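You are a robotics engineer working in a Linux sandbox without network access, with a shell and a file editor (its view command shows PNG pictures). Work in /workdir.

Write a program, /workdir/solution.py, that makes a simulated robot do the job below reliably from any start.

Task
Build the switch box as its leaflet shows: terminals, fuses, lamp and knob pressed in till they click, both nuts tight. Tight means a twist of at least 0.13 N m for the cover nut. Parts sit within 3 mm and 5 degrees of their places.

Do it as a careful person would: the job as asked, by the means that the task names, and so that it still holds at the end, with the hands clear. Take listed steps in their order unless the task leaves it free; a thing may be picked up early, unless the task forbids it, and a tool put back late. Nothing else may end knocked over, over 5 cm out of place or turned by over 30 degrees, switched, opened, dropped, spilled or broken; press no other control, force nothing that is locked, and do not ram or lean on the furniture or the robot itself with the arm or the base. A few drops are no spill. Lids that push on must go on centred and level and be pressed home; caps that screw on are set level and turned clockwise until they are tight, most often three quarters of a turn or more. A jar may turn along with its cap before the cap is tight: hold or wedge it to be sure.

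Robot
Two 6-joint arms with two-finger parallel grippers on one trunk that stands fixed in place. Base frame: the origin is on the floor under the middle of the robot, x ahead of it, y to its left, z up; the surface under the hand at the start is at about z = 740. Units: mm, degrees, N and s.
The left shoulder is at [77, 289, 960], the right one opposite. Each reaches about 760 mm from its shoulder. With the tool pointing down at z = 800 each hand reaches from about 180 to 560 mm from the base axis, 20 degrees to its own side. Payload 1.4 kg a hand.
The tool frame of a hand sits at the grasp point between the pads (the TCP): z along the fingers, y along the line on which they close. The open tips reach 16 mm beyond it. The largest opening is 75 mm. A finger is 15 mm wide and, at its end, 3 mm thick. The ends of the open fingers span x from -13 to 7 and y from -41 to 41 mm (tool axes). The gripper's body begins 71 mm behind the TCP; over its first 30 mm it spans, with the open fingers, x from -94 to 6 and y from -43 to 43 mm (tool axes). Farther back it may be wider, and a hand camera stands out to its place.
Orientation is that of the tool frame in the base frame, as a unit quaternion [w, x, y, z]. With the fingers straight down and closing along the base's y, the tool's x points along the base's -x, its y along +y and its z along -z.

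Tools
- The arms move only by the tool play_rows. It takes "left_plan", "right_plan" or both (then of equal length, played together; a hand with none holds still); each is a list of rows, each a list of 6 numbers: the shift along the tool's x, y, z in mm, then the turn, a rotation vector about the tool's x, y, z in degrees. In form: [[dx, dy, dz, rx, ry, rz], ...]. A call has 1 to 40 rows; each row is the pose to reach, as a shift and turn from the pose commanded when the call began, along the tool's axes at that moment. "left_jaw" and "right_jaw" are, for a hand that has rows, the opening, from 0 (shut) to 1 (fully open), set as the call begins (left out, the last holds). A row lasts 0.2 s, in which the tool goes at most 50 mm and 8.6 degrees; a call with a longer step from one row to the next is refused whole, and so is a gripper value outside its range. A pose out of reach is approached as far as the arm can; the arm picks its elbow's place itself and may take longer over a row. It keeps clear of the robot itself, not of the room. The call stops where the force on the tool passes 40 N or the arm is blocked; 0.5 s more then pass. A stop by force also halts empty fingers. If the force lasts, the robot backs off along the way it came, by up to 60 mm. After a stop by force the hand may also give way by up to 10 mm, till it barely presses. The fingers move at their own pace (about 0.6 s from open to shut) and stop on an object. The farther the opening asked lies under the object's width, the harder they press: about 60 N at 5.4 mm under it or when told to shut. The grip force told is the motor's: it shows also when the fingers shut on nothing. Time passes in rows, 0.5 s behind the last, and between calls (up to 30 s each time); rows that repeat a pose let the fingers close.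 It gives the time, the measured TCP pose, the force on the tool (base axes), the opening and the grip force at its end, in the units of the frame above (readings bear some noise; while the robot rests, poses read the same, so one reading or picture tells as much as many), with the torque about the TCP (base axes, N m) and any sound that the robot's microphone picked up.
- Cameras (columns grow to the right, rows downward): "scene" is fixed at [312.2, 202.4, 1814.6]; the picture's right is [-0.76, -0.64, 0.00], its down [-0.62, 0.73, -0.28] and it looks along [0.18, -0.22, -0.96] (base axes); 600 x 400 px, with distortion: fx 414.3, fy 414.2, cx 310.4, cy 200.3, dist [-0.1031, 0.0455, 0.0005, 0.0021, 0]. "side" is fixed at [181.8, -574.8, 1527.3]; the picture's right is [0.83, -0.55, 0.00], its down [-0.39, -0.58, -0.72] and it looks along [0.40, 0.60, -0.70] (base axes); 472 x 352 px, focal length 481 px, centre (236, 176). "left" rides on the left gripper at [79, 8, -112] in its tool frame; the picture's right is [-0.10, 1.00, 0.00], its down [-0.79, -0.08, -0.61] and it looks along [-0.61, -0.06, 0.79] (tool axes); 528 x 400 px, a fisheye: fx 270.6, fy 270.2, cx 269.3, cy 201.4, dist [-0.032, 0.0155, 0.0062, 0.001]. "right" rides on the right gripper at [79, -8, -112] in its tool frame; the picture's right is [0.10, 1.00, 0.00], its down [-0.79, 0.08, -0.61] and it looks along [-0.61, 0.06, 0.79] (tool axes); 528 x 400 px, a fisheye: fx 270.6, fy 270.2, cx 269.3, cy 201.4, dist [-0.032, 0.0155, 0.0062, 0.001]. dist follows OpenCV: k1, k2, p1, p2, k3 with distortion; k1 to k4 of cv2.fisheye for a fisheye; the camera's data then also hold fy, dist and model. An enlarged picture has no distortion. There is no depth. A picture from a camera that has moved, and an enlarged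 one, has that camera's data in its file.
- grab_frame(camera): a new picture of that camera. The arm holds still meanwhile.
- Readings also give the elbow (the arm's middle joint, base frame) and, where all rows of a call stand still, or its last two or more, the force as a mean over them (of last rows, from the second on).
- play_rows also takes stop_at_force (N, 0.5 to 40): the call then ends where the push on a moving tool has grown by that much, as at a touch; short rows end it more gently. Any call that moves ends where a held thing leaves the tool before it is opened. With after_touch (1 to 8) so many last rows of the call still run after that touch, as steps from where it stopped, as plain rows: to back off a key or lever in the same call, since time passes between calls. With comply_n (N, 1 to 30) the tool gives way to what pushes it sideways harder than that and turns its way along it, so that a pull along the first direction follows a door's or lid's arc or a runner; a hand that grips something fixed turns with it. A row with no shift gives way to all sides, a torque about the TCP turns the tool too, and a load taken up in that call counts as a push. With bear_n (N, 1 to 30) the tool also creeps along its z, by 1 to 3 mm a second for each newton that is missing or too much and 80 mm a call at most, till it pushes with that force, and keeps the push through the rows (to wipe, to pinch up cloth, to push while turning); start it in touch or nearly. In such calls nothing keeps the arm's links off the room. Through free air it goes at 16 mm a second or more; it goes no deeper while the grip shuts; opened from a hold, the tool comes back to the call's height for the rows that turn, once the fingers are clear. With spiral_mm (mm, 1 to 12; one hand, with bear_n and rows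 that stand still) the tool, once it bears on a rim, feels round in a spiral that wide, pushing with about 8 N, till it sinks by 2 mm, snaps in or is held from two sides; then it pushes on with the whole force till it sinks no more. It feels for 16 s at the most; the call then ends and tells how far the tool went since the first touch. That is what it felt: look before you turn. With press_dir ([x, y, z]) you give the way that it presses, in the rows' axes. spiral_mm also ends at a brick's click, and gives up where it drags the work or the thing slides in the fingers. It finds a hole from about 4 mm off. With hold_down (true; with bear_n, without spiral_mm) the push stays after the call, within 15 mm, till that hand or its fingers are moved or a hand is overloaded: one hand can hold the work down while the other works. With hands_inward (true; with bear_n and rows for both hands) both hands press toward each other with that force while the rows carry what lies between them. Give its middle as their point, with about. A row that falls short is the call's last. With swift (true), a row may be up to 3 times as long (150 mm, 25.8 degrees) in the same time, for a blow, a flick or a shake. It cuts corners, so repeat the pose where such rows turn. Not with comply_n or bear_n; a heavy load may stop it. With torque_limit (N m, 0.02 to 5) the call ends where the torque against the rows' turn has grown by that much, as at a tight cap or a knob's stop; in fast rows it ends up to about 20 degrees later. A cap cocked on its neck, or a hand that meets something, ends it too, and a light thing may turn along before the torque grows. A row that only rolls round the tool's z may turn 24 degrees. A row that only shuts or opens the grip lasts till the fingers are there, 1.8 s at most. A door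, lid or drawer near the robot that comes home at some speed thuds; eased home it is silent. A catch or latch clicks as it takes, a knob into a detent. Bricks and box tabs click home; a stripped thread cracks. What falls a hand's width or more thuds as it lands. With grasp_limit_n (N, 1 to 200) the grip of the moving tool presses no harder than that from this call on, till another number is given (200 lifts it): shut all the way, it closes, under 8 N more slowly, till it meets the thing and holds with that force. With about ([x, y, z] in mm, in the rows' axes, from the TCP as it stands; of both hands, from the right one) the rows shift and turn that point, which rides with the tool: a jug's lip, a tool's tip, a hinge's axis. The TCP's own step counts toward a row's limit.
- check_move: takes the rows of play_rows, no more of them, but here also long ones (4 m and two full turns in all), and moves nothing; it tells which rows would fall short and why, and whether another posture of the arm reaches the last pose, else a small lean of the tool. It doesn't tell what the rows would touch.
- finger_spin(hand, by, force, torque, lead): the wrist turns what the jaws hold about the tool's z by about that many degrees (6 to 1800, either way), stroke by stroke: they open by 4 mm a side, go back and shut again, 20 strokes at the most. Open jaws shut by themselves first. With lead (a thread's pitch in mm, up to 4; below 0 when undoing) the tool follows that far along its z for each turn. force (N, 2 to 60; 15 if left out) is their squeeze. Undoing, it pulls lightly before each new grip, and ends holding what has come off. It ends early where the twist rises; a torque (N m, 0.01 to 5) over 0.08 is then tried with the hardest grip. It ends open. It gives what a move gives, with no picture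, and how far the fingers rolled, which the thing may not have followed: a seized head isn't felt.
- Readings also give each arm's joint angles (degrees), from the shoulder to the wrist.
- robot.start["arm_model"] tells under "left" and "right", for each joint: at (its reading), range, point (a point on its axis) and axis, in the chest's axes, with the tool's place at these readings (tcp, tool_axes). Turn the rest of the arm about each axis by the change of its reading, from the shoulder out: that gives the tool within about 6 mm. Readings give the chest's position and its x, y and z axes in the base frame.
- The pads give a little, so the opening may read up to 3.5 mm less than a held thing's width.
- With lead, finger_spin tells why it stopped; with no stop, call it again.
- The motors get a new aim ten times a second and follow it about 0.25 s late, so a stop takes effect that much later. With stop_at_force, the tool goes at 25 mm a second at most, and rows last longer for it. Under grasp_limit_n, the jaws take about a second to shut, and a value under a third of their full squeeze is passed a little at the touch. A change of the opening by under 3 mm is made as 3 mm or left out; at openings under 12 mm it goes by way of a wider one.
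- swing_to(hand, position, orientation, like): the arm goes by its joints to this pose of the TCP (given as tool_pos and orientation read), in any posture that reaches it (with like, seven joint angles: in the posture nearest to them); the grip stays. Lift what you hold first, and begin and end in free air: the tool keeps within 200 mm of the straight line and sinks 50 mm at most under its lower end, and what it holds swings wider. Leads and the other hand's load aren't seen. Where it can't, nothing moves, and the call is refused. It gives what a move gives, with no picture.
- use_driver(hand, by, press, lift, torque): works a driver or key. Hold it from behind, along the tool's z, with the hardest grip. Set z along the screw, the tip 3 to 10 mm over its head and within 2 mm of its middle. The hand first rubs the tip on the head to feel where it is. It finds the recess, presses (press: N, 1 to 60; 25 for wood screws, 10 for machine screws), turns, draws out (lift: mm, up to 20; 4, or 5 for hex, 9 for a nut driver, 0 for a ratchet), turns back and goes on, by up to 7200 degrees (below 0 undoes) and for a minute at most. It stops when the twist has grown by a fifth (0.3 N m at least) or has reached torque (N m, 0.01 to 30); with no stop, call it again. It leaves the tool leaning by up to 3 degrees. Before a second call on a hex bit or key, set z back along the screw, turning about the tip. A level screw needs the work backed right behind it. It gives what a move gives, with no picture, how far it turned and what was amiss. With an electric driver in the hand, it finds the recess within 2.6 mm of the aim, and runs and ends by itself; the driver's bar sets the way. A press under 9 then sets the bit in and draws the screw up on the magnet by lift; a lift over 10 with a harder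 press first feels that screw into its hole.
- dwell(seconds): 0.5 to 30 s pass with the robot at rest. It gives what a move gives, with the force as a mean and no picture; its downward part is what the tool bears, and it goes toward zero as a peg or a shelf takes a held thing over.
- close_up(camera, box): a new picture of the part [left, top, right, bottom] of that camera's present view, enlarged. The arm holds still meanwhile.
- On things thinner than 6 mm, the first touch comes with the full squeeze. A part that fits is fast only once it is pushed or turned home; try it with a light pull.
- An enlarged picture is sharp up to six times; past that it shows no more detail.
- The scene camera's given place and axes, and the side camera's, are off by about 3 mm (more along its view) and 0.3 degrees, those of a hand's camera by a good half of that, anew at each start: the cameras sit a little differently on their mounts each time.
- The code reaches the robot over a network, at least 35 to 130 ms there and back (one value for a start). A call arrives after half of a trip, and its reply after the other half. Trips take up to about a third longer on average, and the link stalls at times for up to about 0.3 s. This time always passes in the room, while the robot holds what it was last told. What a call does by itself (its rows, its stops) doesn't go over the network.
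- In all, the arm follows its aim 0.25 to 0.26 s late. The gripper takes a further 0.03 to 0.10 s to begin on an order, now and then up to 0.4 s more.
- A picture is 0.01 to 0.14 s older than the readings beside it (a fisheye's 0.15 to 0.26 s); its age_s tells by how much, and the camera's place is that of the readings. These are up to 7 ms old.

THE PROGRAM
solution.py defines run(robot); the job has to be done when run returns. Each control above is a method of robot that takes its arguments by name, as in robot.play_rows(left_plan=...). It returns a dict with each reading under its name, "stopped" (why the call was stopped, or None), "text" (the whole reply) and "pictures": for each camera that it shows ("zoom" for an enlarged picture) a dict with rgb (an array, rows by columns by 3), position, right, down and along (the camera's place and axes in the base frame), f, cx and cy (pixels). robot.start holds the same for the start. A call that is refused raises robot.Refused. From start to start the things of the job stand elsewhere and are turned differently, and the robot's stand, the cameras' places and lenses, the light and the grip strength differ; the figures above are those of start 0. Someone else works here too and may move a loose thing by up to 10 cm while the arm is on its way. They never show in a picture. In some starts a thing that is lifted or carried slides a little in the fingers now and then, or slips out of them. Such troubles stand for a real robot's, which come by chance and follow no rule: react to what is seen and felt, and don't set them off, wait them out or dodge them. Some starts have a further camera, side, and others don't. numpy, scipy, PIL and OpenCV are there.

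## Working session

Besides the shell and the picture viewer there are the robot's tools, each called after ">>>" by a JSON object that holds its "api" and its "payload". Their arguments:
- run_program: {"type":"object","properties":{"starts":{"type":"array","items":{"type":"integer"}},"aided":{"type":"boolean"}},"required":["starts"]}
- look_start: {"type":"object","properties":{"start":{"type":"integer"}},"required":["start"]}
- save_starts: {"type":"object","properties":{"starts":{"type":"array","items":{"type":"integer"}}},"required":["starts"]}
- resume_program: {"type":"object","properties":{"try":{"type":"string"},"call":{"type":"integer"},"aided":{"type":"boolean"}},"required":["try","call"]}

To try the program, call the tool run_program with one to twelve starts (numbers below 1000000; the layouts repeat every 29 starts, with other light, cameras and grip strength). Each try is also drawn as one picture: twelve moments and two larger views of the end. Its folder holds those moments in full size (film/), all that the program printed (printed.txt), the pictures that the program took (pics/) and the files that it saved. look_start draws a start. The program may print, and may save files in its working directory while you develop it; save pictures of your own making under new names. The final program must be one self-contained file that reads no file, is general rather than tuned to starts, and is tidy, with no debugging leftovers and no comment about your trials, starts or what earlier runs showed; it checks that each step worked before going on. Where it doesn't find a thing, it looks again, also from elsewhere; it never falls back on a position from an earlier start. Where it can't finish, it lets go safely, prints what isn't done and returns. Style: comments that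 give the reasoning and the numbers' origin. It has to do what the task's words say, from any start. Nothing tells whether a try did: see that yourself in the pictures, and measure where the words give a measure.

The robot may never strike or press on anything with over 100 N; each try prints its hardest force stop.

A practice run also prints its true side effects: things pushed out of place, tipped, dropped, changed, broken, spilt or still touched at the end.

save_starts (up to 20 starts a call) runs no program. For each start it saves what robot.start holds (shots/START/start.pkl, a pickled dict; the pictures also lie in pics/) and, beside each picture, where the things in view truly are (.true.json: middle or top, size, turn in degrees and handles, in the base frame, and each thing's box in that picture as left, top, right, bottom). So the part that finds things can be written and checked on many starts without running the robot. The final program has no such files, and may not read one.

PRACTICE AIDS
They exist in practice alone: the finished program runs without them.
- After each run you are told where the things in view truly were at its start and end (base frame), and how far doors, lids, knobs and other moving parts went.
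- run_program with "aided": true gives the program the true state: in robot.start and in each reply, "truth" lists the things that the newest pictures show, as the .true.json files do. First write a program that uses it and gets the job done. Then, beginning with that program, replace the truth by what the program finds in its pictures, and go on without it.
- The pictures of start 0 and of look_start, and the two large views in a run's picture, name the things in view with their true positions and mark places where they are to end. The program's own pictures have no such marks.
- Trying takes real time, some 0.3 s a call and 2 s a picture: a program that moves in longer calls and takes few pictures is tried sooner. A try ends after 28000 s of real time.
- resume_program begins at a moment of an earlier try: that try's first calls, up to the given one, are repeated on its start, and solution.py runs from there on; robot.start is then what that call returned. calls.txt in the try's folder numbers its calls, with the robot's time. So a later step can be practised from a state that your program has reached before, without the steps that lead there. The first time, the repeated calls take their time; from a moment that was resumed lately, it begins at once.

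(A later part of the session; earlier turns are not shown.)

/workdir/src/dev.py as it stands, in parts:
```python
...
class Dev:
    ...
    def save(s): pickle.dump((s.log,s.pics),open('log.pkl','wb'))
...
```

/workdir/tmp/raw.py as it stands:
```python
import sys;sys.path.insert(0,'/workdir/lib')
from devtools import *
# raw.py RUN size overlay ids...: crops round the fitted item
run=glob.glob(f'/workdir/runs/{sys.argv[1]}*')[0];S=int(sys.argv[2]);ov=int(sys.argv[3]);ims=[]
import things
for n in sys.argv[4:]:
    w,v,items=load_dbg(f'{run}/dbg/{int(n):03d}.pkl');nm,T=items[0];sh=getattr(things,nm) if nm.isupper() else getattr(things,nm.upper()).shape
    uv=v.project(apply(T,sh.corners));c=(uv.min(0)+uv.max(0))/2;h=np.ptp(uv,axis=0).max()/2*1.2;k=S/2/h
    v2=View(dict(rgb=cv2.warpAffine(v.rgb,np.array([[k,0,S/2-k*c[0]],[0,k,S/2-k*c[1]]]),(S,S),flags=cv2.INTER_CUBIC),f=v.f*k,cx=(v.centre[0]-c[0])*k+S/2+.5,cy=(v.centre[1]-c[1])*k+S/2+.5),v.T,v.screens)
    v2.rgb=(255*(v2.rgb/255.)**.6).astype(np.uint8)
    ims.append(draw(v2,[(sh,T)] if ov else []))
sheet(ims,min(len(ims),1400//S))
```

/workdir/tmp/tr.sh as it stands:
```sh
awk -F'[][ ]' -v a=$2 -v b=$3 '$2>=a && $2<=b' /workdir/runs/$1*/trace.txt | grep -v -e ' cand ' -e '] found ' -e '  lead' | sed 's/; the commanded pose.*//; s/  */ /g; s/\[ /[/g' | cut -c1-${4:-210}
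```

```bash
cd /workdir && tmp/tr.sh 034 831 885 150 | grep -e landed -e press -e ' grip ' -e slid -e refit -e 'at grasp' | cut -c1-150; echo ...; tmp/tr.sh 034 1541 1599 150 | grep -e landed -e press -e ' grip ' -e slid -e refit -e 'at grasp' -e INSP| cut -c1-150; grep truth runs/034*/trace.txt | tail -3 | cut -c1-200
```

```text
[832 2719s] refit fluted knob 118 0.64 0.71 [418.74 -167.36 760.86] [1.66 1.74 0.86] [-0.25 -0.23 -0.02] [26.09 26.06 26.08 26.07 0.2 4.35 4.4 4.39] #
[838 2726s] at grasp [1.03 -1.38 0.03 -0.8 0.68 -0.18] 
[842 2743s] grip fluted knob 26.40 74 0.63 0.74 [0.12 0.13 -2.09 0.06 2.49 -0.07] #163
[846 2750s] grip fluted knob 26.40 74 0.65 0.03 [-0.07 -0.08 0.17 0.02 0.04 0. ] #166
[849 2757s] landed [0. 0. 0.] [-0.24 0.84 -10.42 0.85 0.52 -1.65] [-4.9 3.5 4. ] [-32.42 45.39 76.29 55.39 31.19 92.8 ] 
[850 2761s] press 2 [-0.16 0.85 -10.39 0.61 0.07 -0.62] [-2.6 1.9 5.2] [] 
[851 2764s] press 7 [0.28 0.9 -8.93 0.55 -0.21 -0.46] [-3.1 1.7 9.1] [] 
[855 2772s] grip fluted knob 26.40 74 0.62 0.03 [0.01 -0.03 -0.06 0.13 0.26 -0.08] #168
[859 2780s] landed [-0.6 -0. -0. ] [0.73 0.5 -10.62 1.19 0.91 -1.64] [-3.9 2.4 4.6] [-32.48 44.67 77.57 54.38 31.41 92.7 ] 
[860 2784s] press 2 [0.15 0.57 -10.13 0.85 0.35 -1.05] [-3.1 2.3 3.4] [] 
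[861 2787s] press 7 [0.27 1.13 -8.56 0.52 -0.09 -0.2 ] [2.6 -2.5 11.2] [] 
[865 2795s] grip fluted knob 26.40 74 0.62 0.04 [-0.04 0. 0.04 -0.15 0.39 0.09] #170
[872 2808s] landed [0.6 0. 0. ] [-0.41 0.87 -10.26 0.51 0.48 -0.94] [-5.6 2.4 3.5] [-32.71 45.44 76.42 55.2 32.19 92.3 ] 
[873 2812s] press 2 [0.17 0.9 -10.06 0.42 0.33 -0.58] [-3.2 0.9 4.1] [] 
[874 2815s] press 7 [0.62 1.26 -8.37 0.36 -0.06 -0.33] [-3.1 2.6 9.4] [] 
[878 2822s] grip fluted knob 26.40 74 0.63 0.03 [-0.01 0.01 -0.01 0.14 0.12 -0.09] #172
[880 2827s] landed [0. 0. 0.] [-0.35 0.51 -10.32 0.01 -0.37 0.79] [-2. 0.6 5.5] [-32.7 45.79 75.8 55.4 32.3 90.1 ] 
[881 2830s] press 2 [-0.43 0.68 -10.05 0.04 -0.33 0.75] [-0.3 -1.4 6.2] [] 
[882 2833s] press 7 [0.02 1.12 -8.38 0.14 -0.47 0.7 ] [0.7 -1.1 9.7] [] 
...
[1542 4367s] refit fluted knob 118 0.66 0.57 [436.17 -168.55 760.53] [-0.16 1.11 0.53] [-0.45 -0.12 -0. ] [26.8 26.74 26.67 26.7 0.72 4.65 4.7 4.68] #
[1546 4373s] at grasp [-0.92 1.6 -1.17 0.2 0.07 0.22] 
[1550 4388s] grip fluted knob 26.00 85 0.52 0.70 [0.16 0.14 -0.48 -0.54 2.7 0.31] #291
[1554 4399s] grip fluted knob 26.00 86 0.58 0.02 [0.16 -0.03 -0.25 -0.05 0.04 0.03] #294
[1557 4406s] landed [0. 0. 0.] [-0.92 0.11 -10.24 1.16 -0.14 -0.13] [-3.3 1.9 3.4] [-31.51 44.06 78.23 52.65 31.4 89.49] 
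[1558 4409s] press 2 [-0.81 0.03 -9.83 0.99 -0.16 -0.09] [-3.4 2.8 4.3] [] 
[1559 4413s] press 7 [-0.04 0.78 -8.06 0.22 -0.19 0.17] [-2.1 1.9 9.2] [] 
[1563 4420s] grip fluted knob 26.00 86 0.56 0.17 [0.12 -0.05 -0.18 -0.33 0.19 0.21] #296
[1565 4424s] landed [-0.6 -0. -0. ] [-0.15 0.03 -10.34 -0.29 -0.74 0.89] [-1.8 1.6 4.8] [-31.96 44.53 77.66 53.15 32.61 88.61] 
[1566 4427s] press 2 [-1.65 -0.89 -9.64 -0.49 -0.38 0.81] [2.6 -2.8 8.9] [] 
[1567 4431s] press 7 [-0.82 -0.68 -8.74 -0.44 -0.52 0.77] [-0.8 1. 10.2] [] 
[1571 4438s] grip fluted knob 26.00 86 0.59 0.05 [-0.15 0.06 0.15 0.15 0.37 -0.09] #298
[1574 4445s] landed [0.6 0. 0. ] [-0.31 1.18 -10.22 0.41 0.61 -0.2 ] [-3.6 2.9 3.8] [-32.3 43.86 78.95 52.07 33.11 90.2 ] 
[1575 4448s] press 2 [0.18 1.26 -9.86 0.37 0.55 -0.19] [-4. 3.3 4. ] [] 
[1576 4452s] press 7 [0.92 1.69 -8.32 0.44 0.25 -0.04] [-1.7 1.5 8.9] [] 
[1580 4458s] grip fluted knob 26.00 86 0.58 0.07 [-0.05 -0.07 0.09 -0.19 0.04 0.12] #300
[1583 4465s] landed [0. 0. 0.] [-1.02 -0.02 -9.97 -0.26 -1.17 1.82] [-4.6 2.6 4. ] [-31.86 44.51 77.73 52.82 32.68 87.4 ] 
[1584 4468s] press 2 [-1.12 -0.15 -10.09 -0.03 -0.79 0.76] [0.4 -0.8 6.2] [] 
[1585 4471s] press 7 [-0.53 0.72 -8.43 -0.11 -0.67 0.54] [1.3 -1.6 10.6] [] 
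[1589 4478s] grip fluted knob 26.00 86 0.56 0.01 [0.1 0.01 -0.21 0.03 0.35 -0.02] #302
[1590 4481s] landed [-0. -0.6 -0. ] [1.93 1.19 -4.2 0.29 -0.51 0.34] [-2.5 1.3 1.7] [-32.45 44.51 79.21 51.71 32.92 89.7 ] 
[1591 4485s] press 8 [2.91 1.99 1.15 0.3 -0.87 0.47] [-0.3 0.6 9.1] [] 
[1592 4489s] press 14 [3.43 2.4 3.46 0.42 -1.04 0.48] [1.6 -1.6 17.2] [] 
[1593 4493s] press 20 [4.78 2.25 5.39 0.38 -1.32 0.33] [-0.6 0. 20.4] [] 
[1594 4497s] press 26 [6.14 1.84 9.21 0.16 -1.87 0.33] [0. -1.3 26.5] ['heard: snap'] 
[1599 4507s] refit fluted knob 83 0.66 0.45 [488.76 113.39 805.14] [-0.14 0.04 -0.56] [0.16 0.26 -0. ] [20.06 20.45 20.15 20.17 -14.2 16.76 16.72 16.7
[1599 4507s] INSPECT fluted knob [0.14 0.03 -0.56 -0.01 -0.31 -0. ] 0.66 
[1599 4507s]    truth [([486.0, 116.0, 804.0], [796.0, 812.0], 106.0, 0), ([521.0, 75.0, 781.0], [752.0, 810.0], -90.0, 0)] 
[1656 4606s]    truth [([485.0, 36.0, 796.0], [780.0, 812.0], 124.0, 0), ([521.0, 76.0, 781.0], [752.0, 810.0], -90.0, 0)] 
[1665 4620s]    truth [([485.0, 36.0, 796.0], [780.0, 812.0], 124.0, 0), ([521.0, 76.0, 781.0], [752.0, 810.0], -90.0, 0)] 
```

```bash
cd /workdir && python3 tmp/raw.py 034 460 0 163 302 304 && cp tmp/m.png tmp/m0.png && python3 tmp/raw.py 034 460 1 163 302 304 && python3 -c "
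from PIL import Image
a,b=Image.open('tmp/m0.png'),Image.open('tmp/m.png');W=Image.new('RGB',(a.width,a.height*2));W.paste(a,(0,0));W.paste(b,(0,a.height));W.save('tmp/m.png')"; tmp/tr.sh 034 1586 1599 330 | grep '#' | sed 's/\[.*\] *#/#/' | tr '\n' ' '
```

```text
#301 #302 #303 #304 
```

View /workdir/tmp/m.png

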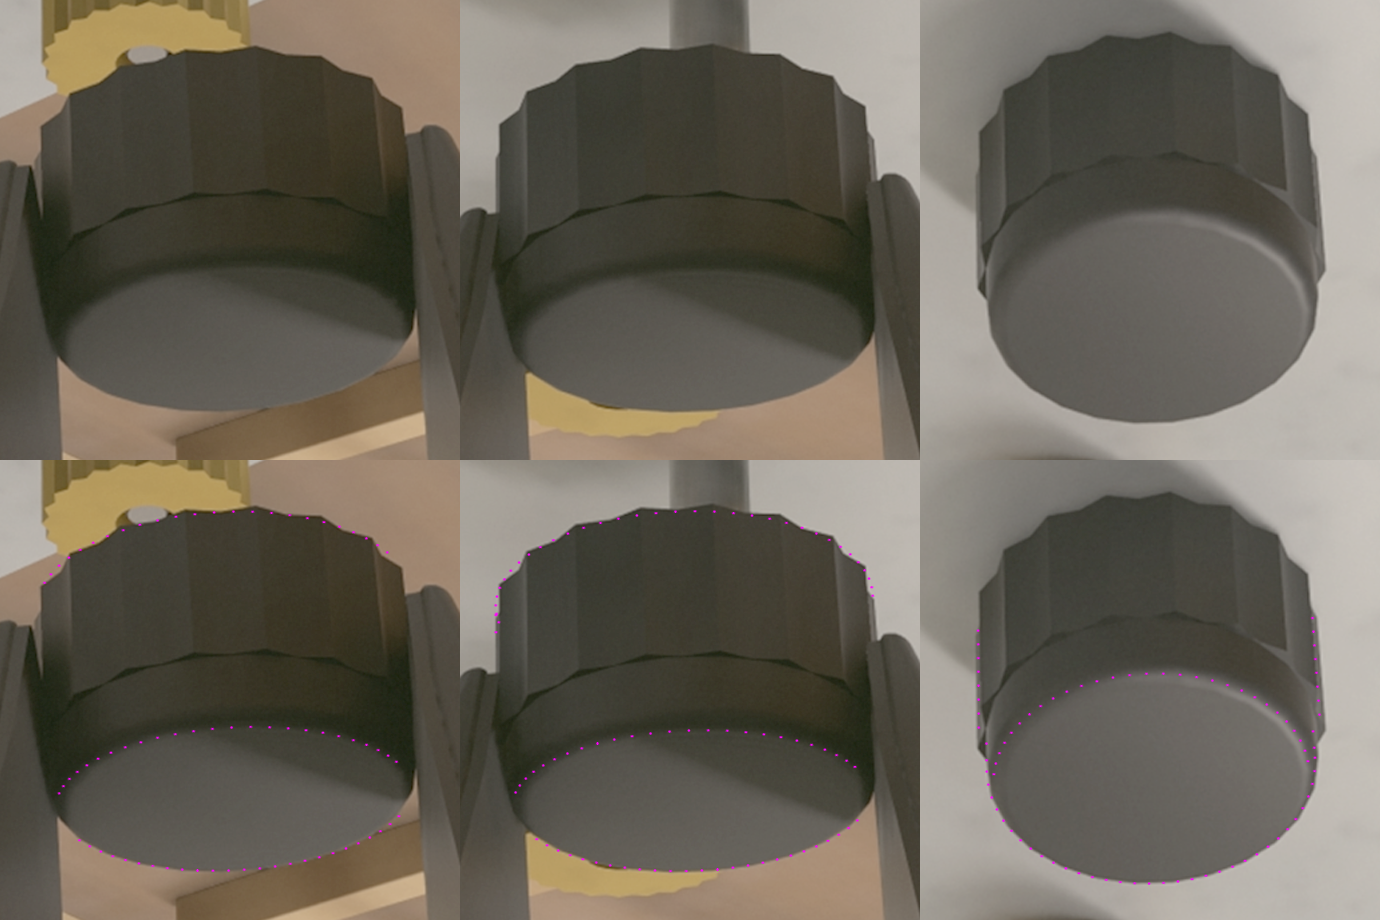

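```bash
cd /workdir && for r in "496 520" "600 640" "713 737" "1627 1656"; do tmp/tr.sh 034 $r 150 | grep -e landed -e ' grip ' -e 'press 2 ' -e refit| sed 's/\] \[[^]]*\] \[[^]]*\] *$/]/' | cut -c1-120; echo; done
```

```text
[497 1423s] refit cover nut 129 0.58 0.74 [459.8 351.88 761.21] [-0.23 1.22 1.91] [0.16 -0.05 -0.01] [19.79 19.76 19.82 
[504 1442s] grip cover nut 20.30 86 0.51 0.01 [0.17 0. -0.24 0.02 0.26 -0. ] #108
[508 1450s] grip cover nut 20.30 85 0.53 0.00 [-0. 0.01 -0.01 0.01 -0.38 -0. ] #111
[516 1484s] landed [0. 0. 0.] [1.98 -0.3 -8.6 0.03 -0.19 0.57]

[602 1875s] refit cover nut 148 0.70 1.04 [366.86 -84.93 761.37] [-0.17 -1.92 2.07] [-0.23 0.06 -0. ] [32.85 32.85 32.78
[612 1894s] grip cover nut 20.10 99 0.73 0.09 [0.31 -0.07 0.65 -0.07 0.06 0.07] #121
[616 1903s] grip cover nut 20.10 99 0.69 0.18 [0.54 -0.05 -0.94 0.17 -0.19 -0.1 ] #124
[624 1921s] landed [0. 0. 0.] [-0.46 0.1 -14.53 -0.52 0.51 -0.28]
[625 1925s] press 2 [-0.29 0.19 -14.08 -0.44 0.39 -0.28]
[629 1933s] grip cover nut 20.10 99 0.75 0.11 [-0.11 0.03 0.19 -0.26 0.28 0.17] #126
[631 1938s] landed [-0.6 -0. -0. ] [-0.01 -0.17 -14.35 -0.36 -0.32 -0.49]
[632 1942s] press 2 [-0.51 0.08 -14.15 -0.31 -0.32 -0.46]
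[636 1952s] grip cover nut 20.10 99 0.71 0.05 [0.06 -0.02 -0.23 0.16 0.24 -0.11] #128
[639 1960s] landed [0.6 0. 0. ] [-0.94 0.33 -14.31 -0.07 0.12 -0.41]
[640 1964s] press 2 [-0.22 0.36 -14.1 -0.09 0.08 -0.35]

[714 2146s] refit cover nut 145 0.64 1.05 [364.51 -87.04 761.32] [-1.54 -1.18 2.02] [-0.19 0.21 0. ] [28.99 28.98 29.02 
[720 2164s] grip cover nut 20.10 100 0.67 0.40 [0.15 0.03 0.83 0.46 -0.21 -0.33] #143
[724 2170s] grip cover nut 20.10 102 0.71 0.11 [0.28 0.1 -0.52 -0.16 0.13 0.09] #146
[732 2186s] landed [0. 0. 0.] [1.15 -0.12 -13.71 -0.06 -0.27 0.34]
[733 2190s] press 2 [2.03 -0.94 -6.46 -0.4 -0.75 0.32]

[1628 4548s] refit pilot lamp 189 0.63 1.69 [557.95 -227.18 770.7 ] [0.41 0.78 2.7 ] [0.07 -0.48 0. ] [23.56 23.64 23.55
[1638 4566s] grip pilot lamp 15.40 80 0.62 0.36 [0.91 -0.07 -0.06 0.36 -1.75 0.18] #308
[1642 4572s] grip pilot lamp 15.40 80 0.72 1.41 [0.79 -0.32 -1.13 0.78 -0.96 0.4 ] #311
[1648 4583s] landed [0. 0. 0.] [0.06 0.36 -10.86 0.98 0.53 -2.72]
[1656 4606s] refit pilot lamp 190 0.75 6.32 [487.26 33.2 798.92] [-0.62 0.09 2.12]
```

```bash
cd /workdir; ls; wc -l lib/*; cat solution.py
```

```text
build.py
exp
lib
lib_ctx4
lib_ctx5
lib_ctx7
pics
runs
shots
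solution.py
src
start0
tmp
      0 lib/__pycache__
    270 lib/arm.py
     46 lib/devtools.py
    205 lib/finding.py
    170 lib/geometry.py
    514 lib/hands.py
      7 lib/head.txt
    208 lib/job.py
    216 lib/models.py
    135 lib/shapes.py
    379 lib/things.py
     55 lib/tracing.py
    215 lib/vision.py
   2420 total
import sys;sys.path.insert(0,'/workdir/lib')
import job,hands,tracing,numpy as np
from tracing import *
RESUME=None      # (run folder, call)
NUTS=True
HIDE=False
def truth(name):
    t=S['robot'].truth
    if not t: return ''
    t=t if isinstance(t,list) else t['things']
    return [(x['centre'],x['foot_top_z'],x['yaw'],x['tilt']) for x in t if x['name'] in (name,'switch box') and x['centre'][2]>768 and abs(x['centre'][0]-520)<70]
insp=hands.Hand.inspect
def inspect(self,part,seat,move):
    h=insp(self,part,seat,move);trace('   truth',truth(part.name));return h
hands.Hand.inspect=inspect
if not NUTS:
    fin=job.Job.finish
    def finish(self,seat,move,fast):
        if seat.fastening!='thread': return fin(self,seat,move,fast)
        self.use(move.arm).inspect(move.part,seat,move);move.part.done=True;return True
    job.Job.finish=finish
if HIDE:
    seek=job.Job.seek
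    def hidden(self):
        job.Job.seek=seek;old=[p.T for p in self.bench.parts]
        for p in self.bench.parts:
            if p is not self.bench.cover: p.T=None
        seek(self)
        for p,T in zip(self.bench.parts,old): trace('HAND-FOUND',p.name,None if p.T is None else p.T[:3,3],T[:3,3]);p.T=T
    job.Job.seek=hidden
def run(robot):
    if not RESUME: return job.run(Counting(robot))
    j=restore(robot,*RESUME);j.troubles=job.Mishap,job.Blocked,robot.Refused
    n=sum(p.done for p in j.bench.parts);j.steps=j.steps[len(j.steps)-12+n:];j.prepare=lambda:None
    job.Job,J=(lambda robot:j),job.Job
    tracing.checkpoint0=tracing.checkpoint
    def ck(o,tag):
        job.Job=J;p=o.__dict__.pop('prepare',None);tracing.checkpoint(o,tag)
    job.checkpoint=ck
    job.run(S['robot'])wc: lib/__pycache__: Is a directory
```

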